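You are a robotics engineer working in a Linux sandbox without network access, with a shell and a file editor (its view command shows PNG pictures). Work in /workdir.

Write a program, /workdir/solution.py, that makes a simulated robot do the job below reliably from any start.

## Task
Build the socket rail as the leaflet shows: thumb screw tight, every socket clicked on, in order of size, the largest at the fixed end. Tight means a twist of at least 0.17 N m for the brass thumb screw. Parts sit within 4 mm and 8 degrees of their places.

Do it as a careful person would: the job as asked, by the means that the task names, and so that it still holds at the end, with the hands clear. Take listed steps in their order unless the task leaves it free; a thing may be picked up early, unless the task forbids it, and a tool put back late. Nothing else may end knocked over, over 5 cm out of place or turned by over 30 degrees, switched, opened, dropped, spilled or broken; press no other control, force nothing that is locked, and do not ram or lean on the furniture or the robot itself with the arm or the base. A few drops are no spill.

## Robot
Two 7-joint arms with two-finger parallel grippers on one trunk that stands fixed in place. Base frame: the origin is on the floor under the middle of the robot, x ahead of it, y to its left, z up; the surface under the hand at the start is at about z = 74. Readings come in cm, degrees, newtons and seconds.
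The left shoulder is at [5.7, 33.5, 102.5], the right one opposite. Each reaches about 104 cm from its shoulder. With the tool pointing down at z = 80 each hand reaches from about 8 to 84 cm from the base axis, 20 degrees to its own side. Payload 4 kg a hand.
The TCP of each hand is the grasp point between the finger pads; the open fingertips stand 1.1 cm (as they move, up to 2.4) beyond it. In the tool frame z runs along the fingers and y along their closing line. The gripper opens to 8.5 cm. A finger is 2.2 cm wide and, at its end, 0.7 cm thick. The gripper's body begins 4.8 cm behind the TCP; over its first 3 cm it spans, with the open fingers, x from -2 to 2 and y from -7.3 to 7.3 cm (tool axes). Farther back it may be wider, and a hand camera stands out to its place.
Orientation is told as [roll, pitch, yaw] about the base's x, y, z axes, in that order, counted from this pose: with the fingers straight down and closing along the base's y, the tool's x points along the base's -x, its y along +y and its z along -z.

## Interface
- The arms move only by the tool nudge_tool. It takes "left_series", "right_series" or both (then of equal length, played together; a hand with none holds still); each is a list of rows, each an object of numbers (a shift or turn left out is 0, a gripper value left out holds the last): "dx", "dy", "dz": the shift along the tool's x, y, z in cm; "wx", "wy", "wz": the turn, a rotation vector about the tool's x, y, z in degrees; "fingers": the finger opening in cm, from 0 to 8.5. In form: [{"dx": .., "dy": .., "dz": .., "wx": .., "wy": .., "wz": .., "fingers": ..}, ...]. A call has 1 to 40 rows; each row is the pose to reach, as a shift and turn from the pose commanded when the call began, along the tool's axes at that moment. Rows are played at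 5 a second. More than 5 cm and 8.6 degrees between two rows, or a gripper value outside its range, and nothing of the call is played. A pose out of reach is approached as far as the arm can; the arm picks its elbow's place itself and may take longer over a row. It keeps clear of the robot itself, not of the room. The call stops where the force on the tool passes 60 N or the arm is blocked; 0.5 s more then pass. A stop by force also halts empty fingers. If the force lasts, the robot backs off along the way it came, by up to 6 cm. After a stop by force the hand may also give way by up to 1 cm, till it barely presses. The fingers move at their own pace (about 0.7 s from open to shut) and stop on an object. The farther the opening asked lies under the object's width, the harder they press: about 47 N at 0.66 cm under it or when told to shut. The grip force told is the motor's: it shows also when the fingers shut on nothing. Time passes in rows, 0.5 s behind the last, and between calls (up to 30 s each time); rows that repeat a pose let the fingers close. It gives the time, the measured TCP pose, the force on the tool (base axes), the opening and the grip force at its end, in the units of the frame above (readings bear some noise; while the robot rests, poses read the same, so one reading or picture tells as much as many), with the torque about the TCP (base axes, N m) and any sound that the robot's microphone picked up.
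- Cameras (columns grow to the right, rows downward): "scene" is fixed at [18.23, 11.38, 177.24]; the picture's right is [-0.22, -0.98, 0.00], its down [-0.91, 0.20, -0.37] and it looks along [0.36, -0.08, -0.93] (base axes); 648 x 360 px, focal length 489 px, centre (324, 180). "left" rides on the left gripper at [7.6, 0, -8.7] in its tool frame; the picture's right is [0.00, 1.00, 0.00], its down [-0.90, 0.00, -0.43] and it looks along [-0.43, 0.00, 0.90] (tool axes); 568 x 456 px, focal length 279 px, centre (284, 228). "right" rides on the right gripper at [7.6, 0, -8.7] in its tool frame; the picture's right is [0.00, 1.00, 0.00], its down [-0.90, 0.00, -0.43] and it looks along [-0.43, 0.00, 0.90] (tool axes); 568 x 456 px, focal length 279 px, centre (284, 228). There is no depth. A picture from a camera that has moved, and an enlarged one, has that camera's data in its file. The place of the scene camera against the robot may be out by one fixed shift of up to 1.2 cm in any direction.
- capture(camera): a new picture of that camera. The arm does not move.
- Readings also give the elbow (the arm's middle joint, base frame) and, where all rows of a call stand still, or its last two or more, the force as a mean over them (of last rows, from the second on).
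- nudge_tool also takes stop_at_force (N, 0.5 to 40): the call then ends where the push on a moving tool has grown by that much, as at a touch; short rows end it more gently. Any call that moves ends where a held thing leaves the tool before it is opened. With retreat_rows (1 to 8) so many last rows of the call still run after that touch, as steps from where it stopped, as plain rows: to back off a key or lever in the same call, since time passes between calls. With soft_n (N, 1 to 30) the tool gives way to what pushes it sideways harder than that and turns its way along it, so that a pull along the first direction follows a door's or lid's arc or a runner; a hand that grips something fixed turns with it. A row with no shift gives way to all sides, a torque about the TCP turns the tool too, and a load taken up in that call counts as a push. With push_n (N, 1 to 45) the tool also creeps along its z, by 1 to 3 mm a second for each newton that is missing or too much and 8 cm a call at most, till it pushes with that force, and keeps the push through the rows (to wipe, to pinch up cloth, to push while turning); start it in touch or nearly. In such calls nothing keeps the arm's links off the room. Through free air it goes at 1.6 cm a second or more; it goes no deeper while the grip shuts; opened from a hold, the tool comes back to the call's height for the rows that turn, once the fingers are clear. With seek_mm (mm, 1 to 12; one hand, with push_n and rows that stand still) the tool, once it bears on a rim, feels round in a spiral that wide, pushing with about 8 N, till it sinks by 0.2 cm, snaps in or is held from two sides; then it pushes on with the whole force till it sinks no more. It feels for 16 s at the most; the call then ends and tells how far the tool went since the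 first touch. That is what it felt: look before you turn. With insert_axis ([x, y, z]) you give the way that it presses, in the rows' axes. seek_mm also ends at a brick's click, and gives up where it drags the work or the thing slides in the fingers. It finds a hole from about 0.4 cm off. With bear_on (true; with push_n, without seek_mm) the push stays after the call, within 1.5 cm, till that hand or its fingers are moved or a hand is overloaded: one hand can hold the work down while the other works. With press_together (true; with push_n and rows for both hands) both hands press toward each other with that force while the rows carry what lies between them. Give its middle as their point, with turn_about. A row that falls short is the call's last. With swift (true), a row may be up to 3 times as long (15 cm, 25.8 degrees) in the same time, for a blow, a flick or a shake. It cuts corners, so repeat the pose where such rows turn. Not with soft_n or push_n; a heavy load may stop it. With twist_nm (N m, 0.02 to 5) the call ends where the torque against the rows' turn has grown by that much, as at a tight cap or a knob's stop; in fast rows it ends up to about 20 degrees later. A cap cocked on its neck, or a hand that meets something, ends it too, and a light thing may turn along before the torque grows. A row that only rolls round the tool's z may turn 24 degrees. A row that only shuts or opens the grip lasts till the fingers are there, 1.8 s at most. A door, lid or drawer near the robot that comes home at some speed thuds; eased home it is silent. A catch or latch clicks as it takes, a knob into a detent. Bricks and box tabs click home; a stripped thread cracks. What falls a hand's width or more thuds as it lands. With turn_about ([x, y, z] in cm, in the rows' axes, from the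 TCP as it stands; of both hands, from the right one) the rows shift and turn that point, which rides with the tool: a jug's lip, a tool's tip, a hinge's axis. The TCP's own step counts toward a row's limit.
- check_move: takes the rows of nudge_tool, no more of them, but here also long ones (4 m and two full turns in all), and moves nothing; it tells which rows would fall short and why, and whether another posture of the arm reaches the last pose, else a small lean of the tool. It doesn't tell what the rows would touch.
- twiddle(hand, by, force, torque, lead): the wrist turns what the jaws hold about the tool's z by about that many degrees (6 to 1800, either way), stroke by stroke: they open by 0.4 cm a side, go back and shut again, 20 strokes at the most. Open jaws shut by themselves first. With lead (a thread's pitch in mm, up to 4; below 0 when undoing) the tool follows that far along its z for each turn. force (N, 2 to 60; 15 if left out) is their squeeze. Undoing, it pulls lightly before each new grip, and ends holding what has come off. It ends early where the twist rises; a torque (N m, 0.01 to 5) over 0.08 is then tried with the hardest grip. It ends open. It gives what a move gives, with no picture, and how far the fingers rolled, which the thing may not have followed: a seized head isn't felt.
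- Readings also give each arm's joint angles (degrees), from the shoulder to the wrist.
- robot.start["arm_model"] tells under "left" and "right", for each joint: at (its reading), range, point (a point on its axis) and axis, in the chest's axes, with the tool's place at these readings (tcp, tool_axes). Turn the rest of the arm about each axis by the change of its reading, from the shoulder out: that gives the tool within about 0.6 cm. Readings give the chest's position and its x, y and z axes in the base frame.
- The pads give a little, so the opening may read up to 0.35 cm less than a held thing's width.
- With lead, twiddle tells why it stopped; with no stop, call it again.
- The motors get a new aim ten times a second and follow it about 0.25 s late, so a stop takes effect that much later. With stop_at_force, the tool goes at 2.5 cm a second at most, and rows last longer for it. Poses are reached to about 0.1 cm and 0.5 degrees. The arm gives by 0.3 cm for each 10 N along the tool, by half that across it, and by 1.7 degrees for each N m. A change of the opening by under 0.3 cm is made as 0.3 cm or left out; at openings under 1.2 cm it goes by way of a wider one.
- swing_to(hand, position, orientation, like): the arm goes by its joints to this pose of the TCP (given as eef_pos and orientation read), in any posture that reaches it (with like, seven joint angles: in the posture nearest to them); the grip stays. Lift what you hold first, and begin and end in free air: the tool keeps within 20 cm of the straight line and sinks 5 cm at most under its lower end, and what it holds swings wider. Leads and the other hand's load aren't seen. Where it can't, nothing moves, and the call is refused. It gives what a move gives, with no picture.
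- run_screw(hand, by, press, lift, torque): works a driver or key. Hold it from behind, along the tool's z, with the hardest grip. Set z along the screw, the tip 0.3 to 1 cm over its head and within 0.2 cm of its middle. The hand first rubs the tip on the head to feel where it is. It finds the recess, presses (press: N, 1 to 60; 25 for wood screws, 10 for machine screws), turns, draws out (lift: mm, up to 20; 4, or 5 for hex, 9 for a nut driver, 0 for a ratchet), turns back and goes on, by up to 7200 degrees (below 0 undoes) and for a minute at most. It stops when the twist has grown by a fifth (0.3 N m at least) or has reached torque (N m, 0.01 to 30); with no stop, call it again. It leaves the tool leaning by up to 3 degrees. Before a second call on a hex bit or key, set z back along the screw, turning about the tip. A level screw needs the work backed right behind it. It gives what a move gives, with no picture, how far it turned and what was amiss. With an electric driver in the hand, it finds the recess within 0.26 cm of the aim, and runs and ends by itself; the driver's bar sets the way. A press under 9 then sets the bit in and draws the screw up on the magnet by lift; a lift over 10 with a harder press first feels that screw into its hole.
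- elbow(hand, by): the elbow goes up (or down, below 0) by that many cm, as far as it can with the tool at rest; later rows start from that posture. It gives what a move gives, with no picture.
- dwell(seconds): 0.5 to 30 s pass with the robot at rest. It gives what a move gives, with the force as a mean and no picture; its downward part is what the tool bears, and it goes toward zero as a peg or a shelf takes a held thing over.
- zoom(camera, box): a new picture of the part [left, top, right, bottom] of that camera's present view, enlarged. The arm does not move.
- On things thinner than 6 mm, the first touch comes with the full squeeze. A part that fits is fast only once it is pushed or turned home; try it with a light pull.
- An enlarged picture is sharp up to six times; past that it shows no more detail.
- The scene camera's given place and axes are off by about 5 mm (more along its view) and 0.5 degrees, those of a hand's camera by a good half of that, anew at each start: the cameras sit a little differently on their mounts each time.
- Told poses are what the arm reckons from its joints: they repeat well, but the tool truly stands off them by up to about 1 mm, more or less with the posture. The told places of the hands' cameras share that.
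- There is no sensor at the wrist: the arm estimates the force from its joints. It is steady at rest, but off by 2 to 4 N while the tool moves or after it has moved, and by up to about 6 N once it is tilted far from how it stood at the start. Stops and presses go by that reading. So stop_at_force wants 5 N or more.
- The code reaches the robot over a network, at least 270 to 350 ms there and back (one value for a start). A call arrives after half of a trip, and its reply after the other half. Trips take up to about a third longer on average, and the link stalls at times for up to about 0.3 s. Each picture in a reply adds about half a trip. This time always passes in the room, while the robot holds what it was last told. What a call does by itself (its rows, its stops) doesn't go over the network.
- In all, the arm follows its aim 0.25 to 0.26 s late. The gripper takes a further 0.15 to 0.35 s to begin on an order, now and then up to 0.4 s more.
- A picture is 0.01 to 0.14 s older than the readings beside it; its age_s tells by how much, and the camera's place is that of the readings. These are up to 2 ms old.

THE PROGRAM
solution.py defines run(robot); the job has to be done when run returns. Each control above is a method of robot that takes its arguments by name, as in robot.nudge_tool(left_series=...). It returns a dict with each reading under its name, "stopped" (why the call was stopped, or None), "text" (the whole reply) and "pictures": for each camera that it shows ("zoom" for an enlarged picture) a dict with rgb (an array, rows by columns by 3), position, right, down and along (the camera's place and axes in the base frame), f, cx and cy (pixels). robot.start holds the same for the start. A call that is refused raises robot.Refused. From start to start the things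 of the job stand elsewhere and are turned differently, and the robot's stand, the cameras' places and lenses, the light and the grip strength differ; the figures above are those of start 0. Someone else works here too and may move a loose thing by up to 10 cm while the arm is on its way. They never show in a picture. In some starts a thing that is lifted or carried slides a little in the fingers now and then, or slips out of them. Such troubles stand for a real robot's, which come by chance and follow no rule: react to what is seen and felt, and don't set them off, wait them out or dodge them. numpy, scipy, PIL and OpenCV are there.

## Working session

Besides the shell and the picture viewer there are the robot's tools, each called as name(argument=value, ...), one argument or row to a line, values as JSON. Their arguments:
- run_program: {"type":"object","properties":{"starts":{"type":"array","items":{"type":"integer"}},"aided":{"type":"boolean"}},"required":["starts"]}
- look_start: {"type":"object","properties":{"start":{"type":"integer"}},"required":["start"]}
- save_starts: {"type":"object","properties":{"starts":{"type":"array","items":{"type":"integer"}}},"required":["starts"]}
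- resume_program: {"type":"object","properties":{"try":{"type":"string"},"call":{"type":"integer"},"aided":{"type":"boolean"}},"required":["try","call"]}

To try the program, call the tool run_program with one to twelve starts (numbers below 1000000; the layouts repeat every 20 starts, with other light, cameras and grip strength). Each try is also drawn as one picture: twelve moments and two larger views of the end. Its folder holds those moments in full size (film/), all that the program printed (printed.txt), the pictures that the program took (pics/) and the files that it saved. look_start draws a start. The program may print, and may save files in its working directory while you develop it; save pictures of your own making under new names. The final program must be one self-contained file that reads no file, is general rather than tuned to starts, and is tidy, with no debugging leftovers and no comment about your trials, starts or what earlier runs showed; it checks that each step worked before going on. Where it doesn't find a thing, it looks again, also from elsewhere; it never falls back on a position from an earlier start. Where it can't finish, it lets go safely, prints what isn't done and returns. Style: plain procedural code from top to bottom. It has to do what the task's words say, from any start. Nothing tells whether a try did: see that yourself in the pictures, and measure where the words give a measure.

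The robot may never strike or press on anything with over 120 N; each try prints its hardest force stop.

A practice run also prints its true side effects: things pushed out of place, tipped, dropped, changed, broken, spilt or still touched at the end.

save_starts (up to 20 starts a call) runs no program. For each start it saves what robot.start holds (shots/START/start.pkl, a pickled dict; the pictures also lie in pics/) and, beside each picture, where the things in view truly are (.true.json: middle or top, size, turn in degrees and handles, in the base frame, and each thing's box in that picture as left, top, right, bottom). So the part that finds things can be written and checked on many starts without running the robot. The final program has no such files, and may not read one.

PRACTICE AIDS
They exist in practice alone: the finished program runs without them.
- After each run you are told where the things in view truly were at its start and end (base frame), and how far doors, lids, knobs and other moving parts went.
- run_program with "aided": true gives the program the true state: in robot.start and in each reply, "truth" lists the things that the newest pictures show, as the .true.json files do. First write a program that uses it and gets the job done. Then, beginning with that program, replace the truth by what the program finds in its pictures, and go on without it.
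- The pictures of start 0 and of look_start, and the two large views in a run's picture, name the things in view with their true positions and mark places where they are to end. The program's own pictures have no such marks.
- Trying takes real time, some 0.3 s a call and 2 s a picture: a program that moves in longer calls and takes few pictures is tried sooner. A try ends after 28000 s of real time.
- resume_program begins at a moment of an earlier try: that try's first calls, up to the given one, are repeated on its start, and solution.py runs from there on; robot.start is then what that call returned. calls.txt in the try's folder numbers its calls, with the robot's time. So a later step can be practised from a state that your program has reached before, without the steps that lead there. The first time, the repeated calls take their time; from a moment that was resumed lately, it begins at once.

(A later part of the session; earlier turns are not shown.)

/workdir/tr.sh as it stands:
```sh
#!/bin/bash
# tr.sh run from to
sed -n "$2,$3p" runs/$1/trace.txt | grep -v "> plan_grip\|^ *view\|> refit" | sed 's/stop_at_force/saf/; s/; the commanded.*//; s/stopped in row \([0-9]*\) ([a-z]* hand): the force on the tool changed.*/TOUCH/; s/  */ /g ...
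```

```bash
cd /workdir && n=$(grep -n "push_n': 45" runs/016_start46/trace.txt | head -1 | cut -d: -f1); ./tr.sh 016_start46 $((n-30)) $((n+4)); echo; n=$(grep -n "push_n': 40" runs/016_start49/trace.txt | head -1 | cut -d: -f1); ./tr.sh 016_start49 $((n-14)) $((n+2)); echo;  n=$(grep -n "push_n': 40" runs/016_start43/trace.txt | head -1 | cut -d: -f1); ./tr.sh 016_start43 $((n-14)) $((n+2))
```

```text
 #923 r {'saf': 6} [59.31 -13.77 83.1] [0.2 -0.5 -130.5] F [-0.4 0.4 1.6] Mz -0.01 w 2.36 TOUCH
 #924 r {'push_n': 8} [59.32 -13.76 83.09] [0.2 -0.5 -130.6] F [-2.1 -0.2 8.1] Mz -0.04 w 2.36
 #925 r {'push_n': 8} [59.33 -13.75 83.11] [0.2 -0.5 -124.6] F [-2.2 0.5 6.6] Mz -0.08 w 2.36
 #926 r {'push_n': 8} [59.34 -13.75 83.13] [0. -0.5 -118.4] F [-2.7 0.7 7.7] Mz -0.09 w 2.36
 #927 r {'push_n': 8} [59.35 -13.77 83.13] [-0.1 -0.3 -112.6] F [-2. 0.9 7.7] Mz -0.17 w 2.36
 #928 r {'push_n': 8} [59.35 -13.75 83.13] [-0.1 -0.4 -106.2] F [-3.2 1.5 6.9] Mz -0.15 w 2.36
 #929 r {'push_n': 8} [59.34 -13.77 83.13] [-0.1 -0.2 -100.5] F [-2.8 0. 7.1] Mz -0.03 w 2.36
 #930 r {'push_n': 8} [59.34 -13.73 83.13] [-0.1 -0.5 -94.2] F [-2.7 1.4 7.5] Mz -0.1 w 2.36
 #931 r {'push_n': 8} [59.34 -13.75 83.12] [-0.2 -0.3 -88.2] F [-1.8 1.1 6.9] Mz 0.0 w 2.36
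 #932 r {'push_n': 8} [59.33 -13.74 83.1] [-0.1 -0.4 -82.3] F [-2.2 -0.9 7.8] Mz -0.12 w 2.36
 #933 r {'push_n': 8} [59.32 -13.74 83.07] [-0.1 -0.4 -76.2] F [-1.3 0.9 7.] Mz 0.1 w 2.36
 #934 r {'push_n': 8} [59.31 -13.73 83.01] [-0.1 -0.4 -70.1] F [-2.3 0.5 7.7] Mz 0.08 w 2.36
 #935 r {'push_n': 8} [59.31 -13.76 82.97] [0.1 -0.2 -64.4] F [-1.5 1.2 6.6] Mz -0.06 w 2.36
 #936 r {'push_n': 8} [59.31 -13.75 82.75] [0. -0.5 -58.1] F [-1.5 1.3 7.7] Mz 0.0 w 2.36
 #937 r {'push_n': 8} [59.29 -13.75 82.75] [0. -0.5 -56.7] F [-2.5 1.4 6.5] Mz 0.02 w 2.36
 #938 r [59.28 -13.77 82.75] [0.1 -0.3 -56.6] F [-1.7 3.2 3.6] Mz 0.05 w 2.36
 #939 r [59.29 -13.77 82.62] [-0.2 -0.8 -56.6] F [-1.6 1.4 2.4] Mz -0.04 w 2.94
 #940 r {'saf': 20} [59.32 -13.81 86.17] [-0.1 -0.8 -56.6] F [0. -0.2 0.6] Mz -0.15 w 2.94
 > press_rim #940 right <socket 13 [59.3 -13.77 79.02] t0 m0.96/0.32 right w2.36 o3.7 c-0.3> 269.9753211578481
 #941 r [59.3 -13.83 86.08] [-0.2 -0.8 -56.6] F [0.2 0.3 0.7] Mz -0.01 w 1.15
 #942 r {'saf': 10} [59.35 -13.69 85.12] [0. 0.1 -90.1] F [-0.1 1. 1.2] Mz -0.06 w 1.15
 #943 r {'saf': 15} [59.25 -13.82 85.01] [0. 0.2 -90.2] F [0. 1.6 0.5] Mz -0.06 w 1.15
 #944 r {'saf': 8} [59.28 -13.82 84.23] [-0.1 0.1 -90.2] F [-0.2 -0.2 3.1] Mz 0.14 w 1.15 TOUCH
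 #945 r {'push_n': 10} [59.29 -13.8 84.22] [0.1 0.1 -90.2] F [-1. -1.1 9.8] Mz 0.09 w 1.21
 #946 r {'push_n': 15} [59.3 -13.81 84.11] [0.2 0.3 -90.2] F [-2.3 -0.5 14.4] Mz 0.02 w 1.21
 #947 r {'push_n': 20} [59.29 -13.8 83.81] [0.3 0.4 -90.2] F [-3.3 0.6 19.3] Mz -0.05 w 1.21
 #948 r {'push_n': 25} [59.31 -13.78 83.79] [0.3 0.3 -90.3] F [-5.3 -0.2 25.8] Mz -0.06 w 1.21
 #949 r {'push_n': 30} [59.28 -13.77 83.78] [0.6 0.4 -90.3] F [-4.1 -0.6 29.5] Mz -0.04 w 1.21
 #950 r {'push_n': 35} [59.28 -13.75 83.75] [0.8 0.5 -90.3] F [-4.2 0.6 34.4] Mz -0.07 w 1.21
 #951 r {'push_n': 40} [59.25 -13.76 83.72] [1. 0.5 -90.4] F [-4.6 0. 40.] Mz -0.1 w 1.21
 #952 r {'push_n': 45} [59.22 -13.77 83.3] [1.2 0.5 -90.2] F [-5.2 0. 44.1] Mz 0.01 w 1.24 heard: snap
 #953 r [58.78 -13.93 86.52] [-1.3 -0.5 -89.8] F [-0.3 -0.4 1.4] Mz -0.04 w 1.15
 > confirm #953 right <socket 13 [59.3 -13.77 79.02] t0 m0.96/0.32 right w2.36 o3.7 c-0.3>
 #954 r [58.79 -13.94 86.42] [-1.4 -0.5 -89.8] F [-0.4 -0.7 1.1] Mz -0.06 w 8.49

 #614 l {'push_n': 8} [54.21 6.56 82.69] [-0.3 -0.3 99.7] F [-0.5 1. 7.1] Mz -0.06 w 3.08
 #615 l [54.19 6.57 82.69] [-0.3 -0.2 99.7] F [1.1 0.2 2.8] Mz -0.05 w 3.08
 #616 l [54.15 6.58 82.69] [-0.3 -0.3 99.7] F [-0.2 0.8 0.7] Mz -0.04 w 3.68
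 #617 l {'saf': 20} [54.14 6.61 86.07] [-0.3 -0.2 99.7] F [-0.2 0.2 -1.] Mz -0.08 w 3.68
 > press_rim #617 left <socket 21 [54.25 6.53 79.] t0 m0.88/0.21 left w3.08 o4.4 c-0.3> 90.13678920940629
 #618 l [54.13 6.62 86.03] [-0.3 -0.2 99.7] F [-0.2 0.1 -1.2] Mz -0.08 w 1.96
 #619 l {'saf': 10} [54.29 6.54 85.01] [0.2 0. 90.2] F [-0.2 -0.3 1.9] Mz -0.11 w 1.96
 #620 l {'saf': 8} [54.29 6.53 84.16] [0.2 0. 90.3] F [-1.2 0.3 2.1] Mz -0.02 w 1.96 TOUCH
 #621 l {'push_n': 10} [54.27 6.54 84.14] [-0.2 0.2 90.3] F [-1. 0.2 10.5] Mz -0.05 w 1.96
 #622 l {'push_n': 15} [54.26 6.52 83.91] [-0.2 0.2 90.3] F [-1.4 1.2 14.8] Mz -0.15 w 1.96
 #623 l {'push_n': 20} [54.27 6.51 83.86] [-0.4 0.3 90.3] F [-1.8 1.6 19.7] Mz -0.16 w 2.0
 #624 l {'push_n': 25} [54.31 6.48 83.77] [-0.3 0.2 90.2] F [-3.4 2.5 25.8] Mz -0.18 w 2.0
 #625 l {'push_n': 30} [54.28 6.48 83.74] [-0.6 0.4 90.2] F [-2.8 2.5 30.] Mz -0.2 w 2.0
 #626 l {'push_n': 35} [54.28 6.46 83.68] [-0.7 0.4 90.2] F [-3.8 3.2 34.4] Mz -0.22 w 2.04
 #627 l {'push_n': 40} [54.22 6.43 83.32] [-0.6 0.5 90.1] F [-3.9 1.2 39.6] Mz -0.07 w 1.76 heard: snap
 #628 l [53.8 6.81 86.71] [0.5 -0.7 90.1] F [-0.1 0.7 0.2] Mz -0.06 w 1.96 stopped in row 2 (left hand): the held thing left the tool
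 > confirm #628 left <socket 21 [54.25 6.53 79.] t0 m0.88/0.21 left w3.08 o4.4 c-0.3>

 #645 l [54.28 1.48 82.86] [-0.3 0.1 105.5] F [2. -0.8 3.2] Mz 0.16 w 3.08
 #646 l [54.28 1.49 82.85] [-0.3 0.1 105.5] F [1.8 -0.2 2.5] Mz 0.16 w 3.68
 #647 l {'saf': 20} [54.3 1.47 86.33] [-0.3 0.1 105.5] F [-0.1 0.6 1.2] Mz 0.18 w 3.68
 > press_rim #647 left <socket 21 [54.33 1.41 79.03] t0 m0.77/0.27 left w3.08 o4.4 c-0.3> 89.99568945529208
 #648 l [54.3 1.47 86.3] [-0.3 0.1 105.5] F [-0.2 0.7 1.3] Mz 0.19 w 2.0
 #649 l {'saf': 10} [54.3 1.5 85.01] [0. -0.2 90.2] F [0.2 -1.2 2.2] Mz 0.25 w 2.0
 #650 l {'saf': 15} [54.32 1.33 85.09] [0.3 0.2 89.8] F [-0.1 -0.6 2.3] Mz 0.1 w 2.0
 #651 l {'saf': 8} [54.34 1.35 84.11] [0. -0.2 89.7] F [0. 0.6 2.8] Mz 0.1 w 2.0 TOUCH
 #652 l {'push_n': 10} [54.34 1.36 84.1] [-0.1 0. 89.7] F [-1.2 0.5 9.2] Mz 0.09 w 2.0
 #653 l {'push_n': 15} [54.33 1.33 83.83] [-0.2 0. 89.7] F [-1.7 2.5 14.3] Mz 0.11 w 2.0
 #654 l {'push_n': 20} [54.33 1.35 83.79] [-0.3 0.1 89.7] F [-2.6 1.9 19.6] Mz 0.11 w 2.0
 #655 l {'push_n': 25} [54.33 1.33 83.74] [-0.4 0.2 89.7] F [-3.3 2.8 25.7] Mz 0.12 w 2.04
 #656 l {'push_n': 30} [54.31 1.29 83.67] [-0.6 0.3 89.7] F [-3.5 2.7 30.] Mz 0.12 w 2.04
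 #657 l {'push_n': 35} [54.21 1.31 83.66] [-0.8 0.4 90.1] F [-4.1 1.8 34.7] Mz 0.13 w 1.8
 #658 l {'push_n': 40} [54.2 1.31 83.27] [-0.7 0.6 90.1] F [-4.3 1. 40.1] Mz 0.23 w 1.76 heard: snap
 #659 l [54.04 1.82 86.75] [0.7 -0.5 90.] F [-0.3 -0.3 0.4] Mz 0.0 w 1.96 stopped in row 3 (left hand): the held thing left the tool
 > confirm #659 left <socket 21 [54.33 1.41 79.03] t0 m0.77/0.27 left w3.08 o4.4 c-0.3>
```

```bash
cd /workdir && ./tr.sh 016_start41 640 860 150
```

```text
 #513 l [53.97 14.27 87.72] [0.4 -0.5 89.7] F [-0.5 1.1 1.9] Mz -0.05 w 2.32
 > confirm #513 left <socket 24 [54.29 14.17 79.04] t0 m0.84/0.26 left w3.47 o4.8 c-0.3>
 #514 l [53.99 14.26 87.67] [0.5 -0.5 89.7] F [-0.8 1.1 1.5] Mz -0.03 w 8.51
 = <socket 24 [54.26 14.22 79.05] t0 m0.69/0.26 left w3.47 o4.8 c-0.3> [-0.04 0.05 0.]
> mount_socket #515 socket 22
 = <socket 22 [0. 0. 2.83] t180 m0.81/0.00 left w3.23 o4.5 c-0.3> 0.1s
 > grasp #515 <socket 22 [68.88 8.49 77.16] t0 m0.81/0.00> <socket 22 [0. 0. 2.83] t180 m0.81/0.00 left w3.23 o4.5 c-0.3>
 = <socket 22 [68.87 8.51 77.16] t0 m0.77/0.23> [-0.01 0.03 0.]
 #518 l [68.91 8.5 86.48] [0.2 0.2 165.1] F [-1.6 0.7 1.4] Mz -0.06 w 4.53
 #519 l {'saf': 8} [68.89 8.56 82.94] [-0.4 -0.4 165.1] F [-0.9 1.5 1.6] Mz 0.06 w 4.53
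 #520 l {'saf': 8} [68.85 8.45 80.04] [0.1 0. 165.1] F [-2. 1.2 3.1] Mz 0.19 w 4.53
 #521 l [68.86 8.48 80.08] [0.1 0.1 164.6] F [0.4 1.6 3.8] Mz 0.08 w 3.2
 #522 l [68.85 8.47 83.6] [0.1 0.1 164.6] F [-0.2 1.1 0.4] Mz -0.22 w 3.2
 > set_on_stud #522 left 1 89.95306067509361
 = <clip [54.36 10.42 77.2] t0 m0.63/0.27 right w1.24 o2.5 c-0.3> [0.07 -0.02 -0.]
 #527 l [49.3 10.46 87.03] [-0.1 0. 89.8] F [0.3 1.3 0.2] Mz -0.02 w 3.2
 = held <socket 22 [-0.02 -0.03 2.82] t180 m0.73/0.32 left w3.20 o4.5 c-0.3> [-0.02 -0.02 4.72] axis [-0. -0. -1.] was [0. 0. 4.82] [-0. -0. -1.]
 #529 l [54.3 10.36 86.77] [0.1 -0.1 50.3] F [-2.3 1.1 0.] Mz 0.08 w 3.2
 #530 l {'saf': 10} [54.33 10.46 83.56] [-0.1 0.3 50.] F [-0.8 1. 0.] Mz 0.16 w 3.2
 #531 l {'saf': 6} [54.39 10.44 83.25] [-0.1 0.3 50.] F [-1.2 2.1 2.] Mz 0.0 w 3.2 TOUCH
 #532 l {'push_n': 8} [54.42 10.42 83.24] [-0.1 0.3 50.] F [-2.1 2.7 7.3] Mz 0.0 w 3.2
 #533 l {'push_n': 8} [54.42 10.45 83.25] [-0.3 -0.1 55.8] F [-0.4 1.3 6.2] Mz 0.0 w 3.2
 #534 l {'push_n': 8} [54.42 10.46 83.25] [-0.6 -0.2 61.8] F [0. 3.2 6.8] Mz 0.09 w 3.2
 #535 l {'push_n': 8} [54.44 10.46 83.25] [-0.5 -0.3 67.8] F [-0.3 1.8 5.2] Mz 0.06 w 3.2
 #536 l {'push_n': 8} [54.42 10.44 83.24] [-0.4 -0.3 73.7] F [-0.8 1. 6.5] Mz 0.03 w 3.2
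 #537 l {'push_n': 8} [54.41 10.45 83.24] [-0.2 -0.1 79.8] F [-3. 1.2 6.2] Mz -0.14 w 3.2
 #538 l {'push_n': 8} [54.38 10.45 83.23] [0. 0.1 85.6] F [-1.3 1.7 6.1] Mz -0.08 w 3.2
 #539 l {'push_n': 8} [54.31 10.41 83.22] [-0.4 0. 91.9] F [-3.2 0.7 6.6] Mz -0.14 w 3.2
 #540 l {'push_n': 8} [54.31 10.39 83.22] [-0.1 0.1 97.7] F [-4.2 2.5 7.] Mz 0.03 w 3.2
 #541 l {'push_n': 8} [54.3 10.32 83.23] [-0.2 0.2 103.7] F [-1.9 1.2 5.8] Mz 0.03 w 3.2
 #542 l {'push_n': 8} [54.31 10.27 83.23] [-0.2 0. 109.7] F [-2. 1.5 5.9] Mz -0.08 w 3.2
 #543 l {'push_n': 8} [54.31 10.27 83.23] [-0.2 0.2 115.8] F [-3.4 -0.5 6.3] Mz 0.16 w 3.2
 #544 l {'push_n': 8} [54.28 10.24 83.24] [-0.5 0. 121.9] F [-1.1 0.7 6.3] Mz -0.17 w 3.2
 #545 l {'push_n': 8} [54.32 10.25 83.21] [-0.3 0. 127.8] F [-1.2 -0.5 5.6] Mz -0.04 w 3.2
 #546 l {'push_n': 8} [54.35 10.27 83.17] [-0.2 0. 133.9] F [-2.1 -0.4 7.6] Mz -0.09 w 3.2
 #547 l {'push_n': 8} [54.37 10.25 83.16] [-0.3 -0.2 140.] F [-0.7 0.6 7.1] Mz -0.04 w 3.2
 #548 l {'push_n': 8} [54.44 10.32 83.24] [-0.4 -0.1 145.6] F [0.9 -1. 6.2] Mz 0.0 w 3.2
 #549 l [54.35 10.42 86.94] [-0.3 -0.2 145.6] F [-2.9 0.9 -0.2] Mz -0.1 w 3.2
 = <clip [54.37 10.4 77.2] t0 m0.62/0.40 right w1.24 o2.5 c-0.3> [0.02 -0.02 -0.]
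 #552 l [49.28 10.49 86.86] [0.2 0.3 89.8] F [0.7 1.3 0.1] Mz -0.1 w 3.2
 = held <socket 22 [0. -0.02 2.79] t180 m0.77/0.33 left w3.20 o4.5 c-0.3> [0. -0.02 4.69] axis [-0. -0. -1.] was [-0.02 -0.02 4.72] [-0. -0. -1.]
 #554 l [54.37 10.35 86.85] [-0.2 0. 49.9] F [-2.1 1.5 -0.4] Mz 0.02 w 3.2
 #555 l {'saf': 10} [54.33 10.46 83.5] [-0.2 0. 50.] F [-0.7 1.4 0.4] Mz 0.07 w 3.2
 #556 l {'saf': 6} [54.39 10.45 83.25] [0. -0.4 50.] F [0.5 1.8 2.8] Mz 0.02 w 3.2 TOUCH
 #557 l {'push_n': 8} [54.39 10.45 83.24] [-0.1 -0.5 50.] F [0.6 1.3 5.8] Mz 0.02 w 3.2
 #558 l {'push_n': 8} [54.43 10.46 83.24] [0. -0.3 55.8] F [-0.8 2.2 6.4] Mz 0.05 w 3.2
 #559 l {'push_n': 8} [54.41 10.43 83.24] [-0.2 -0.4 61.7] F [-0.8 2.9 6.1] Mz 0.05 w 3.2
 #560 l {'push_n': 8} [54.41 10.45 83.24] [0.1 -0.1 67.9] F [-1.9 2.5 6.7] Mz -0.01 w 3.2
 #561 l {'push_n': 8} [54.38 10.45 83.24] [0.2 -0.2 73.8] F [-2.4 1.2 6.4] Mz -0.02 w 3.2
 #562 l {'push_n': 8} [54.32 10.47 83.24] [-0.2 0. 79.9] F [-1.4 2.6 6.3] Mz -0.01 w 3.2
 #563 l {'push_n': 8} [54.38 10.36 83.23] [-0.2 -0.3 85.7] F [-2.8 2.2 7.] Mz -0.04 w 3.2
 #564 l {'push_n': 8} [54.38 10.35 83.23] [0.2 -0.1 91.9] F [-2. 2.6 5.6] Mz 0.0 w 3.2
 #565 l {'push_n': 8} [54.36 10.33 83.23] [0.2 0. 97.7] F [-1.9 1.5 6.5] Mz -0.03 w 3.2
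 #566 l {'push_n': 8} [54.34 10.29 83.25] [0. -0.2 103.9] F [-3. 0.6 6.9] Mz 0.05 w 3.2
 #567 l {'push_n': 8} [54.33 10.26 83.25] [0. -0.2 109.8] F [-2.3 0.7 6.9] Mz -0.04 w 3.2
 #568 l {'push_n': 8} [54.33 10.27 83.25] [0. 0. 115.7] F [-4. 1.2 5.8] Mz -0.1 w 3.2
 #569 l {'push_n': 8} [54.34 10.27 83.22] [-0.1 0. 121.8] F [-2.2 -1.2 5.6] Mz -0.02 w 3.2
 #570 l {'push_n': 8} [54.36 10.27 83.22] [-0.1 -0.1 127.8] F [-1.7 1.8 6.6] Mz 0.04 w 3.2
 #571 l {'push_n': 8} [54.37 10.28 83.21] [0. -0.1 133.7] F [-2.1 2.6 6.4] Mz -0.08 w 3.2
 #572 l {'push_n': 8} [54.39 10.28 83.2] [0. -0.2 139.9] F [-2.7 1.6 6.5] Mz 0.03 w 3.2
 #573 l {'push_n': 8} [54.49 10.34 83.25] [-0.1 0. 146.] F [0. 0.7 6.8] Mz -0.16 w 3.2
 #574 l [54.39 10.43 87.] [0. -0.2 146.] F [0.1 1.4 0.1] Mz -0.1 w 3.2
 = <clip [54.37 10.4 77.2] t0 m0.66/0.29 right w1.24 o2.5 c-0.3> [-0. -0. 0.]
 #577 l [49.29 10.46 86.81] [0. -0.1 89.9] F [-2.2 0.9 -1.1] Mz -0.09 w 3.2
 = held <socket 22 [0.03 -0.02 3.16] t180 m0.63/0.38 left w3.20 o4.5 c-0.3> [0.03 -0.02 5.06] axis [-0. -0. -1.] was [0. -0.02 4.69] [-0. -0. -1.]
 #579 l [54.43 10.39 87.16] [0.1 0.3 49.7] F [-1.7 1.1 1.] Mz -0.07 w 3.2
 #580 l {'saf': 10} [54.41 10.43 83.9] [-0.4 0.1 49.7] F [-0.5 1.1 0.3] Mz 0.03 w 3.2
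 #581 l {'saf': 6} [54.41 10.42 83.72] [-0.4 0.1 49.7] F [-0.6 3.2 3.2] Mz 0.19 w 3.2 TOUCH
 #582 l {'push_n': 8} [54.42 10.41 83.71] [-0.4 0. 49.7] F [-1.2 3.3 6.5] Mz 0.19 w 3.2
 #583 l {'push_n': 8} [54.45 10.46 83.71] [-0.4 0. 56.] F [-0.2 1.2 6.5] Mz 0.04 w 3.2
 #584 l {'push_n': 8} [54.46 10.43 83.71] [-0.1 -0.2 62.] F [1.5 2.3 6.] Mz 0.05 w 3.2
 #585 l {'push_n': 8} [54.44 10.44 83.71] [-0.4 -0.4 68.] F [-0.9 0.7 5.6] Mz -0.11 w 3.2
 #586 l {'push_n': 8} [54.45 10.44 83.71] [-0.3 0. 73.9] F [-2.6 1.1 5.5] Mz 0.14 w 3.2
 #587 l {'push_n': 8} [54.44 10.47 83.71] [-0.5 -0.1 80.1] F [0.2 1.8 5.9] Mz 0.01 w 3.2
 #588 l {'push_n': 8} [54.41 10.45 83.71] [-0.5 -0.3 86.1] F [-0.3 2.7 5.4] Mz -0.07 w 3.2
 #589 l {'push_n': 8} [54.4 10.4 83.71] [-0.2 -0.4 92.1] F [-1.3 2.2 5.2] Mz 0.01 w 3.2
 #590 l {'push_n': 8} [54.42 10.4 83.7] [-0.1 -0.3 97.8] F [-1.8 2.1 7.2] Mz -0.06 w 3.2
 #591 l {'push_n': 8} [54.42 10.43 83.7] [0. -0.2 104.] F [-1.6 1.7 7.5] Mz -0.08 w 3.2
 #592 l {'push_n': 8} [54.41 10.41 83.7] [0. -0.2 109.9] F [-1. 1.7 6.2] Mz -0.1 w 3.2
 #593 l {'push_n': 8} [54.42 10.42 83.7] [0.1 -0.1 116.] F [-0.2 0.8 6.4] Mz -0.08 w 3.2
 #594 l {'push_n': 8} [54.4 10.38 83.7] [0. -0.3 122.1] F [-1.1 0.1 6.1] Mz -0.04 w 3.2
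 #595 l {'push_n': 8} [54.4 10.36 83.66] [0.1 -0.2 127.8] F [-1. 1.5 5.3] Mz -0.03 w 3.2
 #596 l {'push_n': 8} [54.4 10.31 83.66] [-0.1 -0.4 133.9] F [-0.1 2.4 7.3] Mz -0.05 w 3.2
 #597 l {'push_n': 8} [54.44 10.32 83.67] [0.1 -0.3 139.7] F [-0.7 1.8 7.3] Mz 0.04 w 3.2
 #598 l {'push_n': 8} [54.4 10.35 83.67] [-0.1 -0.2 145.8] F [-1.4 1.6 6.4] Mz -0.06 w 3.2
 #599 l [54.32 10.35 87.45] [-0.2 -0.2 145.7] F [0.5 1.1 -0.4] Mz -0.07 w 3.2
 !! the socket 22 does not drop over its stud
 !! the socket 22 does not drop over its stud
> make_safe #599
 #600 l {'saf': 20} [54.36 10.35 91.46] [-0.2 -0.1 145.8] F [0. 0.2 -2.1] Mz -0.29 w 3.2
 > set_down #600 {tilt 0}
 #602 l {'saf': 8} [60.42 21.44 81.35] [0.1 -0.1 150.2] F [0.4 1.5 1.6] Mz 0.02 w 3.2
 #603 l {'saf': 6} [60.55 21.49 80.47] [0. 0. 150.2] F [0.6 0.3 3.3] Mz 0.19 w 3.2 TOUCH
 #604 l [60.52 21.5 80.48] [0.1 -0.1 150.2] F [1.5 0.2 0.8] Mz 0.15 w 3.2
 #605 l [60.46 21.5 80.61] [0. 0.2 150.2] F [-1.4 1.3 1.6] Mz 0.01 w 4.53
 #606 l {'saf': 20} [60.45 21.49 87.1] [0. 0.2 150.2] F [-0.9 2.5 -0.2] Mz -0.24 w 4.53
> look_at #606 [60.5 21.5 77.15]
 #607 l [60.46 21.48 87.1] [0. 0.2 150.2] F [-1.2 2.6 0.] Mz -0.24 w 8.51
 = <socket 22 [60.47 21.5 77.18] t0 m0.81/0.00>
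> take_stock #614
> mount_socket #614 socket 22
 = <socket 22 [0. 0. 2.83] t180 m0.81/0.00 left w3.23 o4.5 c-0.3> 0.1s
 > grasp #614 <socket 22 [60.47 21.5 77.18] t0 m0.81/0.00> <socket 22 [0. 0. 2.83] t180 m0.81/0.00 left w3.23 o4.5 c-0.3>
 = <socket 22 [60.49 21.51 77.18] t0 m0.81/0.24> [0.02 0.01 -0.]
 #617 l [60.45 21.47 86.48] [-0.2 0. 164.8] F [-0.4 1.4 0.] Mz -0.09 w 4.53
 #618 l {'saf': 8} [60.51 21.51 83.02] [0.1 0. 165.1] F [0.5 1.7 2.2] Mz 0.13 w 4.53
 #619 l {'saf': 8} [60.46 21.53 80.02] [0.1 -0.1 165.1] F [0.8 1.6 3.5] Mz 0.07 w 4.53
 #620 l [60.47 21.51 80.07] [0.1 0. 165.1] F [0.3 0.6 3.8] Mz 0.04 w 3.2
 #622 SETBACK the socket 22 slipped out of the fingers {} [11.6 45. -0.1 79.3 0. 55.7 3.3] [-7.1 -11.4 1.4 121.4 0.1 70. 53.2]
 #622 dwell r [27.05 -36.01 102.03] [-0.1 0.2 -135.2] F [1.7 -1.8 -1.1] Mz -0.04 w 8.49
 #622 SETBACK the socket 22 slipped out of the fingers {} [11.6 45. -0.1 79.3 0. 55.7 3.3] [-7.1 -11.4 1.4 121.4 0.1 70. 53.2]
 #622 l [60.53 21.55 83.56] [0.1 0. 165.1] F [-0.7 0. 1.2] Mz -0.1 w 0.0
 !! the socket 22 slipped out of the fingers
> make_safe #622
 #623 l [60.53 21.55 83.56] [0.1 0. 165.1] F [-0.6 0. 1.2] Mz -0.11 w 0.81
 #624 l {'saf': 20} [60.52 21.51 90.08] [0.1 0. 165.1] F [-0.1 0.8 1.9] Mz -0.26 w 0.81
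> look_at #624 [60.55 21.54 76.7]
 #625 l [60.52 21.52 90.06] [0.1 0. 165.1] F [-0.2 0.9 1.9] Mz -0.27 w 8.49
 = <socket 22 [60.69 21.42 77.18] t0 m0.86/0.00>
> take_stock #631
> mount_socket #631 socket 22
 = <socket 22 [0. 0. 2.83] t180 m0.86/0.00 left w3.23 o4.5 c-0.3> 0.1s
 > grasp #631 <socket 22 [60.69 21.42 77.18] t0 m0.86/0.00> <socket 22 [0. 0. 2.83] t180 m0.86/0.00 left w3.23 o4.5 c-0.3>
 = <socket 22 [60.71 21.45 77.18] t0 m0.80/0.20> [0.02 0.03 0.]
 #634 l [60.72 21.41 86.5] [-0.2 -0.1 165.1] F [-1.7 1. 1.3] Mz -0.08 w 4.6
 #635 l {'saf': 8} [60.71 21.43 82.96] [0.3 -0.1 165.1] F [-1.3 2.4 2.8] Mz 0.08 w 4.6
 #636 l {'saf': 8} [60.69 21.51 80.04] [0. 0.1 164.8] F [0.2 1.8 2.8] Mz 0.2 w 4.6
 #637 l [60.67 21.49 80.1] [0. 0.2 164.8] F [-0.3 0.5 3.6] Mz 0.18 w 3.2
 #638 l [60.73 21.46 83.57] [0. 0.2 164.8] F [-0.9 1.9 -1.] Mz -0.09 w 3.2
 > set_on_stud #638 left 1 89.95306067509361
 = <clip [54.4 10.18 77.19] t0 m0.62/0.48 right w1.24 o2.5 c-0.3> [0.03 -0.22 -0.]
 #643 l [49.35 10.59 86.96] [-0.1 -0.2 89.8] F [0. 2.3 0.5] Mz 0.1 w 3.2
 = held <socket 22 [-0.01 0. 2.85] t180 m0.81/0.29 left w3.20 o4.5 c-0.3> [-0. 0. 4.75] axis [-0. 0. -1.] was [0.05 0. 4.82] [-0. -0. -1.]
 #645 l [54.47 10.04 86.9] [0.1 -0.1 50.] F [-0.1 0.9 -0.5] Mz 0.09 w 3.2
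 #646 l {'saf': 10} [54.34 10.2 83.55] [0.1 -0.1 50.2] F [-1.1 2.4 -0.1] Mz 0.04 w 3.2
 #647 l {'saf': 15} [54.44 10.17 83.6] [0.1 -0.1 49.6] F [-0.9 2.9 -0.4] Mz -0.06 w 3.2
 #648 l {'saf': 6} [54.38 10.19 83.31] [0. -0.1 49.9] F [-0.7 0.5 1.7] Mz 0.13 w 3.2 TOUCH
 #649 l {'push_n': 8} [54.4 10.18 83.3] [0. 0. 49.9] F [-1.8 1.4 6.8] Mz 0.09 w 3.2
 #650 l {'push_n': 8} [54.41 10.2 83.3] [0.1 0.1 56.1] F [-1.7 1.9 5.5] Mz 0.04 w 3.2
 #651 l {'push_n': 8} [54.4 10.17 83.3] [0.2 -0.2 61.7] F [-0.9 0.6 6.4] Mz 0.1 w 3.2
 #652 l {'push_n': 8} [54.39 10.2 83.3] [0.1 0.1 68.] F [-1.9 3.1 6.2] Mz -0.05 w 3.2
 #653 l {'push_n': 8} [54.38 10.23 83.3] [0.2 0.2 73.6] F [-1. 1.8 5.7] Mz -0.1 w 3.2
 #654 l {'push_n': 8} [54.37 10.11 83.17] [-0.1 -0.1 79.8] F [-1.4 1.8 7.1] Mz 0.03 w 3.2
 #655 l {'push_n': 8} [54.38 10.1 83.13] [0. -0.2 85.8] F [-1.5 1.6 5.9] Mz 0.08 w 3.2
 #656 l {'push_n': 8} [54.42 10.14 82.95] [0.1 -0.1 92.] F [-0.1 0.8 5.7] Mz 0.23 w 3.2
 #657 l {'push_n': 8} [54.41 10.14 82.93] [0.1 -0.1 93.3] F [-1.6 -0.4 6.4] Mz 0.19 w 3.2
 #658 l [54.4 10.14 82.94] [0.1 -0.1 93.3] F [-0.2 -1. 1.2] Mz 0.2 w 3.2
 #659 l [54.39 10.15 82.97] [0.1 -0.1 93.3] F [-0.5 -0.4 1.6] Mz 0.19 w 3.8
 #660 l {'saf': 20} [54.41 10.19 86.47] [0.1 0. 93.3] F [-1. 2.2 0.9] Mz -0.21 w 3.8
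 > press_rim #660 left <socket 22 [54.4 10.15 79.04] t0 m0.81/0.29 left w3.20 o4.5 c-0.3> 89.95306067509361
 #661 l [54.41 10.19 86.45] [0.1 0. 93.3] F [-1. 2.2 0.9] Mz -0.21 w 2.12
 #662 l {'saf': 10} [54.4 10.15 84.99] [0.1 -0.1 90.4] F [0.6 0.8 2.3] Mz 0.11 w 2.12
 #663 l {'saf': 8} [54.41 10.1 84.14] [0.1 -0.1 89.9] F [-1. 0.4 4.3] Mz 0.13 w 2.12 TOUCH
 #664 l {'push_n': 10} [54.37 10.1 84.13] [-0.3 0. 89.9] F [0. 1. 9.9] Mz 0.11 w 2.12
 #665 l {'push_n': 15} [54.36 10.13 83.95] [-0.3 0. 89.9] F [-2.1 0.4 9.4] Mz 0.14 w 2.12
 #666 l {'push_n': 20} [54.37 10.15 83.83] [-0.5 0.2 89.9] F [-4.1 1.8 19.9] Mz 0.17 w 2.16
 #667 l {'push_n': 25} [54.34 10.13 83.78] [-0.6 0.2 89.9] F [-3.6 2.5 24.9] Mz 0.18 w 2.16
 #668 l {'push_n': 30} [54.31 10.13 83.33] [-0.9 0.3 89.9] F [-3.8 1.6 25.5] Mz 0.09 w 2.16 heard: snap
 #669 l [54.12 10.34 87.84] [0.7 -0.1 89.9] F [0. 0.6 1.8] Mz -0.07 w 2.12
 > confirm #669 left <socket 22 [54.4 10.15 79.04] t0 m0.81/0.29 left w3.20 o4.5 c-0.3>
 #670 l [54.1 10.33 87.79] [0.8 -0.1 89.8] F [0.1 1. 1.7] Mz -0.05 w 8.51
 = <socket 22 [54.29 10.23 79.05] t0 m0.57/0.16 left w3.20 o4.5 c-0.3> [-0.11 0.08 0.]
> mount_socket #671 socket 21
 = None 0.0s
 > make_handy #671 <socket 21 [68.02 34.87 75.68] t90 m0.65/0.00> left
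 = <socket 21 [-0.32 -0. 2.13] t135 m0.65/0.00 left w3.08 o4.4 c2.6> 0.1s
 > grasp #671 <socket 21 [68.02 34.87 75.68] t90 m0.65/0.00> <socket 21 [-0.32 -0. 2.13] t135 m0.65/0.00 left w3.08 o4.4 c2.6>
 = <socket 21 [68. 34.85 75.68] t90 m0.69/0.31> [-0.03 -0.02 -0.]
 #675 l [66.25 36.6 83.59] [20.8 43.6 -151.4] F [-2.1 3.1 1.6] Mz -0.34 w 4.44
 #676 l {'saf': 8} [66.46 35.73 80.22] [20.8 43.6 -151.] F [-0.6 3.1 2.4] Mz -0.2 w 4.44
 #677 l {'saf': 8} [66.57 34.96 77.32] [20.8 43.5 -151.6] F [-2.1 4.1 3.1] Mz -0.13 w 4.44
 #678 l [66.61 34.95 77.37] [20.8 43.5 -151.5] F [-0.7 2.1 1.4] Mz -0.07 w 3.04
 #679 l [66.36 35.9 80.72] [20.8 43.5 -151.5] F [0.3 2.9 0.2] Mz -0.26 w 3.04
 > set_down #679 {tilt 0}
 #686 l {'saf': 8} [65.89 38.89 78.2] [0. -45. -30.3] F [-0.9 2.1 0.8] Mz 0.06 w 3.04
 #687 l {'saf': 6} [66.03 38.89 77.22] [0.2 -45. -29.9] F [-3.6 0.3 3.4] Mz 0.32 w 3.04
 #688 l [66.01 38.88 77.1] [0.2 -45. -29.9] F [-1.5 2.2 2.2] Mz 0.13 w 4.39
 #689 l {'saf': 20} [66.04 38.96 83.63] [0.3 -45. -30.] F [-2.1 1.9 1.4] Mz -0.17 w 4.39
 = <socket 21 [0. -0. 2.84] t180 m0.65/0.00 left w3.08 o4.4 c-0.3> 0.1s
 > grasp #689 <socket 21 [67.5 38. 75.95] t0 m0.65/0.00 left w3.04 o4.4 c2.6> <socket 21 [0. -0. 2.84] t180 m0.65/0.00 left w3.08 o4.4 c-0.3>
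 #690 l [66.03 38.94 83.59] [0.2 -45. -30.] F [-2.2 1.8 1.4] Mz -0.14 w 8.51
```

```bash
cd /workdir && ./tr.sh 016_start47 490 545 160; echo ======; ./tr.sh 016_start48 448 490 160; echo ======; ./tr.sh 016_start58 575 640 170
```

```text
 > make_handy #401 <stop [47.78 -26.33 75.43] t101 m0.81/0.00> right
 = None 0.0s
 = None 0.0s
 = <stop [-1.32 -0. 2.1] t105 m0.81/0.00 right w2.20 o3.5 c2.4> 0.1s
 > grasp #401 <stop [47.78 -26.33 75.43] t101 m0.81/0.00> <stop [-1.32 -0. 2.1] t105 m0.81/0.00 right w2.20 o3.5 c2.4>
 = <stop [47.86 -26.29 75.44] t101 m0.82/0.73> [0.08 0.04 0.]
 #404 r [45.65 -26.56 83.21] [-0.3 -26.1 7.8] F [-0.4 0.2 -0.7] Mz -0.03 w 3.51
 #405 r {'saf': 8} [45.79 -26.55 79.78] [-0.4 -26.1 7.8] F [0.2 -1.2 -0.4] Mz 0.16 w 3.51
 #406 r {'saf': 8} [45.78 -26.56 76.71] [-0.3 -26.1 7.3] F [0. -1.3 0.2] Mz 0.15 w 3.51
 #407 r [45.77 -26.56 76.74] [-0.3 -26.1 7.3] F [0.2 -1. 0.2] Mz 0.17 w 2.21
 #408 r [45.76 -26.55 80.27] [-0.3 -26.1 7.3] F [-0.6 -1.1 -1.4] Mz 0.06 w 2.21
 > set_down #408 {tilt 15}
 !! the right arm has no clear way
 !! the right arm has no clear way
 !! the right arm has no clear way
> make_safe #408
 #409 r {'saf': 20} [45.74 -26.58 84.27] [-0.3 -26.2 7.3] F [0.6 0.2 -1.6] Mz 0.09 w 2.21
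 > set_down #409 {tilt 90}
 #411 r {'saf': 8} [45.53 -28.36 78.1] [-0.2 -14.9 90.4] F [-0.5 -1.4 0.2] Mz 0.07 w 2.21
 #412 r {'saf': 6} [45.45 -28.29 77.13] [-0.2 -15. 89.9] F [-0.6 -0.6 1.8] Mz 0.03 w 2.21
 #413 r [45.44 -28.3 77.01] [-0.2 -15. 89.9] F [-0.8 -0.5 0.2] Mz -0.05 w 3.51
 #414 r {'saf': 20} [45.51 -28.25 83.54] [-0.2 -15. 89.9] F [-0.9 0. -0.6] Mz -0.02 w 3.51
 > look_at #414 [45.5 -26.5 75.43]
 #415 r [45.52 -28.3 83.49] [0.2 -15.2 89.8] F [-1. -0.5 -0.1] Mz 0.06 w 8.53
 = <stop [45.48 -26.49 75.46] t90 m0.86/0.00>
> look_at #421 [45.5 -26.5 75.43]
 = <stop [45.45 -26.48 75.42] t90 m0.83/0.00>
> take_stock #427
> mount_runner #427 stop
 = <stop [-1.25 -0. 2.28] t120 m0.83/0.00 right w2.20 o3.5 c2.1> 0.0s
 > grasp #427 <stop [45.45 -26.48 75.42] t90 m0.83/0.00> <stop [-1.25 -0. 2.28] t120 m0.83/0.00 right w2.20 o3.5 c2.1>
 = <stop [45.49 -26.42 75.43] t90 m0.75/0.70> [0.04 0.07 0.01]
 #430 r [45.42 -28.74 83.29] [0. -29.9 90.2] F [-1.3 -0.1 -1.] Mz -0.04 w 3.51
 #431 r {'saf': 8} [45.52 -28.63 79.78] [0. -29.9 89.7] F [1.4 -0.8 -0.7] Mz 0.28 w 3.51
 #432 r {'saf': 8} [45.44 -28.65 76.77] [-0.1 -29.3 89.8] F [-1.2 -0.9 -0.2] Mz 0.19 w 3.51
 #433 r [45.45 -28.65 76.79] [-0.1 -29.3 89.8] F [-1.1 -0.9 0.3] Mz 0.2 w 2.21
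 #434 r [45.45 -28.67 80.31] [-0.1 -29.2 89.9] F [0.5 -1.2 -1.] Mz -0.06 w 2.21
 > set_down #434 {tilt 0}
 #439 r {'saf': 8} [57.81 -20.45 80.29] [0.2 60.3 -179.8] F [-1. -1.9 -2.2] Mz 0.38 w 2.21
 #440 r {'saf': 6} [57.84 -20.47 79.29] [-0.5 60.1 179.5] F [-1.8 -1.7 0.] Mz 0.38 w 2.21
 #441 r [57.84 -20.5 79.11] [0.4 59.8 -179.8] F [-1.4 -0.5 -1.5] Mz 0.25 w 3.48
 #442 r {'saf': 20} [57.83 -20.44 85.67] [0.4 59.8 -179.8] F [-0.1 -0.8 -2.7] Mz 0.12 w 3.48
======
 #368 r [59.19 -8.37 86.16] [-0.2 -0.1 -90.] F [0.5 -0.9 -0.5] Mz -0.17 w 8.53
 = <clip [59.2 -8.48 77.19] t0 m0.70/0.56 right w1.22 o2.5 c0.7> [-0.02 -0.02 -0.]
> mount_runner #369 clip
 = <clip [-0.9 0. 2.45] t150 m0.78/0.00 right w1.24 o2.5 c0.8> 0.1s
 > grasp #369 <clip [78.43 -18.66 76.48] t0 m0.78/0.00> <clip [-0.9 0. 2.45] t150 m0.78/0.00 right w1.24 o2.5 c0.8>
 = <clip [78.41 -18.66 76.48] t0 m0.85/0.61> [-0.02 0.01 -0.]
 #373 r [78.18 -18.34 85.56] [0.1 29.9 128.7] F [-0.6 -2.2 -0.2] Mz -0.01 w 2.55
 #374 r {'saf': 8} [78.1 -18.27 82.01] [0.1 29.9 128.8] F [-2.3 -1.4 -0.5] Mz 0.04 w 2.55
 #375 r {'saf': 8} [78.1 -18.33 79.07] [-0.1 30.3 128.6] F [-1.4 -0.6 -0.7] Mz -0.19 w 2.55
 #376 r [78.11 -18.32 79.1] [-0.2 30.3 128.6] F [-1.4 -0.5 -0.7] Mz -0.19 w 0.0
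 !! the fingers closed to 0.0 cm on the clip
 !! the fingers closed to 0.0 cm on the clip
> make_safe #376
 #377 r [78.11 -18.32 79.11] [-0.2 30.3 128.6] F [-1.3 -0.6 -0.7] Mz -0.19 w 0.82
 #378 r {'saf': 20} [78.12 -18.32 85.57] [-0.2 30.3 128.6] F [-2.1 -0.4 -1.3] Mz -0.07 w 0.82
> look_at #378 [78.43 -18.66 76.48]
 #379 r [78.13 -18.32 85.58] [-0.2 30.3 128.6] F [-2.2 -0.3 -1.4] Mz -0.07 w 8.47
 =
> take_stock #388
 > survey #406 [{} {} {}]
 > look_at #406 [70.12 -12.63 77.52]
 = <clip [70.89 -13.3 76.53] t0 m0.77/0.00>
> mount_runner #413 clip
======
 > slide #476 right <stop [59.17 -10.28 77.03] t0 m0.83/0.00 right w2.40 o3.7 c-0.2> 1.45 0.0
 > grasp #476 <stop [59.17 -10.28 77.03] t0 m0.83/0.00 right w2.40 o3.7 c-0.2> <stop [-0. -0. 2.64] t180 m0.83/0.00 right w2.40 o3.7 c-0.2>
 #477 r [59.17 -10.31 86.07] [0.2 -0.1 -89.7] F [-0.2 1.5 0.7] Mz -0.14 w 8.52
 = <stop [59.22 -10.28 77.03] t0 m0.74/0.69 right w2.40 o3.7 c-0.2> [0.06 0. 0.]
 #480 r [59.19 -10.3 86.2] [0.2 -0.1 -90.2] F [-0.3 2. 0.5] Mz 0.02 w 3.69
 #481 r {'saf': 8} [59.13 -10.24 82.6] [-0.2 0.1 -89.8] F [-0.1 2.4 1.5] Mz 0.15 w 3.69
 #482 r {'saf': 8} [59.27 -10.28 79.67] [-0.2 0.1 -89.8] F [-0.5 0.4 1.9] Mz 0.02 w 3.69
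 #483 r [59.26 -10.29 79.68] [-0.2 0.1 -89.8] F [-0.4 0.4 2.2] Mz 0.03 w 2.4
 #484 r {'saf': 15} [59.25 -10.27 79.69] [0.2 -0.3 -89.8] F [-0.6 0.6 1.9] Mz 0.0 w 2.4
 #485 r {'saf': 15} [59.08 -5.75 79.66] [-0.1 0. -90.3] F [0.9 1.7 1.] Mz 0.09 w 2.4
 #486 r {'saf': 15} [59.23 -5.78 79.74] [0. 0.3 -89.9] F [0. 1.8 0.5] Mz -0.03 w 2.4
 #487 r [59.2 -5.8 79.72] [0. 0.2 -89.9] F [-0.2 1.5 0.7] Mz -0.07 w 3.39
 #488 r {'saf': 20} [59.22 -5.72 86.31] [0.1 0.3 -89.9] F [1.4 1.3 0.7] Mz -0.18 w 3.39
 > confirm #488 right <stop [59.17 -5.74 77.03] t0 m0.83/0.00 right w2.40 o3.7 c-0.2>
 #489 r [59.19 -5.75 86.2] [0. 0.3 -89.9] F [1.2 1.7 0.4] Mz -0.15 w 8.49
 = <stop [59.2 -5.78 77.03] t0 m0.76/0.61 right w2.40 o3.7 c-0.2> [0.03 -0.05 0.]
> mount_screw #490 screw
 = <screw [-0.16 0. 2.03] t135 m0.64/0.00 right w2.44 o3.7 c2.3> 0.1s
 > grasp #490 <screw [54.16 -27.75 76.53] t90 m0.64/0.00> <screw [-0.16 0. 2.03] t135 m0.64/0.00 right w2.44 o3.7 c2.3>
 = <screw [54.14 -27.64 76.53] t90 m0.61/0.57> [-0.01 0.09 0.]
 #494 r [53.14 -29.94 84.31] [-20.6 42.8 174.] F [2.7 2.2 0.4] Mz 0.0 w 3.75
 #495 r {'saf': 8} [53.02 -29.04 80.91] [-20.5 42.7 173.6] F [1.2 2.2 0.2] Mz -0.07 w 3.75
 #496 r {'saf': 8} [52.87 -28.19 78.03] [-21.1 43.1 173.2] F [0.7 1.8 0.6] Mz -0.17 w 3.75
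 #497 r [52.88 -28.21 78.03] [-20.9 43.1 173.1] F [0.2 2.3 -0.3] Mz -0.13 w 2.49
 #498 r [53.04 -29.18 81.43] [-21. 43.1 173.1] F [0.9 1.7 -0.5] Mz -0.18 w 2.49
 #500 SETBACK swing_to was refused: it found no way there; nothing moved {'position': array([57.6, -9.8, 86.]), 'like': array([12.2, 35.4, -0.1, 121.5, 53. , -27.6, 124.5
 !! swing_to was refused: it found no way there; nothing moved
> make_safe #500
 #501 r {'saf': 20} [52.98 -29.19 86.73] [-20.9 43. 173.2] F [2.4 3. -1.5] Mz -0.37 w 2.49
 > set_down #501 {tilt 90}
 #503 r {'saf': 8} [52.81 -34.69 77.85] [0.2 45. -149.7] F [1.1 2.2 0.1] Mz 0.03 w 2.49
 #504 r {'saf': 6} [52.84 -34.61 76.89] [0.3 45.2 -149.6] F [-0.2 0.9 0.7] Mz 0.02 w 2.49 TOUCH
 #505 r [52.85 -34.61 76.97] [0.3 45.2 -149.6] F [0.8 1. -0.4] Mz 0.0 w 2.49
 #506 r [52.87 -34.62 76.98] [0.3 45.2 -149.6] F [0.9 0.7 0.1] Mz 0.11 w 3.72
 #507 r {'saf': 20} [52.77 -34.67 83.46] [0.3 45.2 -149.6] F [1.5 2.6 0.8] Mz -0.2 w 3.72
 > look_at #507 [54. -34. 75.24]
 #508 r [52.78 -34.66 83.48] [0.3 45.2 -149.5] F [1.5 2.3 0.6] Mz -0.17 w 8.52
 = <screw [54.03 -33.84 75.35] t90 m0.63/0.00>
> look_at #515 [54. -34. 75.24]
 = <screw [54.04 -33.86 75.32] t90 m0.65/0.00>
> take_stock #521
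> mount_screw #521 screw
 = <screw [0.1 0. 2.06] t150 m0.65/0.00 right w2.44 o3.7 c1.2> 0.1s
 > grasp #521 <screw [54.04 -33.86 75.32] t90 m0.65/0.00> <screw [0.1 0. 2.06] t150 m0.65/0.00 right w2.44 o3.7 c1.2>
 = <screw [54.05 -33.95 75.32] t90 m0.71/0.56> [0. -0.08 0.]
 #525 r [52.46 -34.77 82.76] [0.2 60.1 -149.1] F [1.3 0.6 -0.1] Mz -0.06 w 3.72
 #526 r {'saf': 8} [52.45 -34.86 79.27] [0.2 60.1 -149.2] F [2.5 2.2 0.2] Mz -0.04 w 3.72
 #527 r {'saf': 8} [52.43 -34.96 76.25] [-0.7 60. -150.] F [1. 3.4 1.1] Mz -0.21 w 3.72
 #528 r [52.43 -34.97 76.28] [-0.7 60. -149.9] F [1.2 3.1 1.2] Mz -0.18 w 2.43
 #529 r [52.43 -34.89 79.77] [-0.7 59.9 -150.] F [2.9 1.8 0.1] Mz -0.02 w 2.43
```

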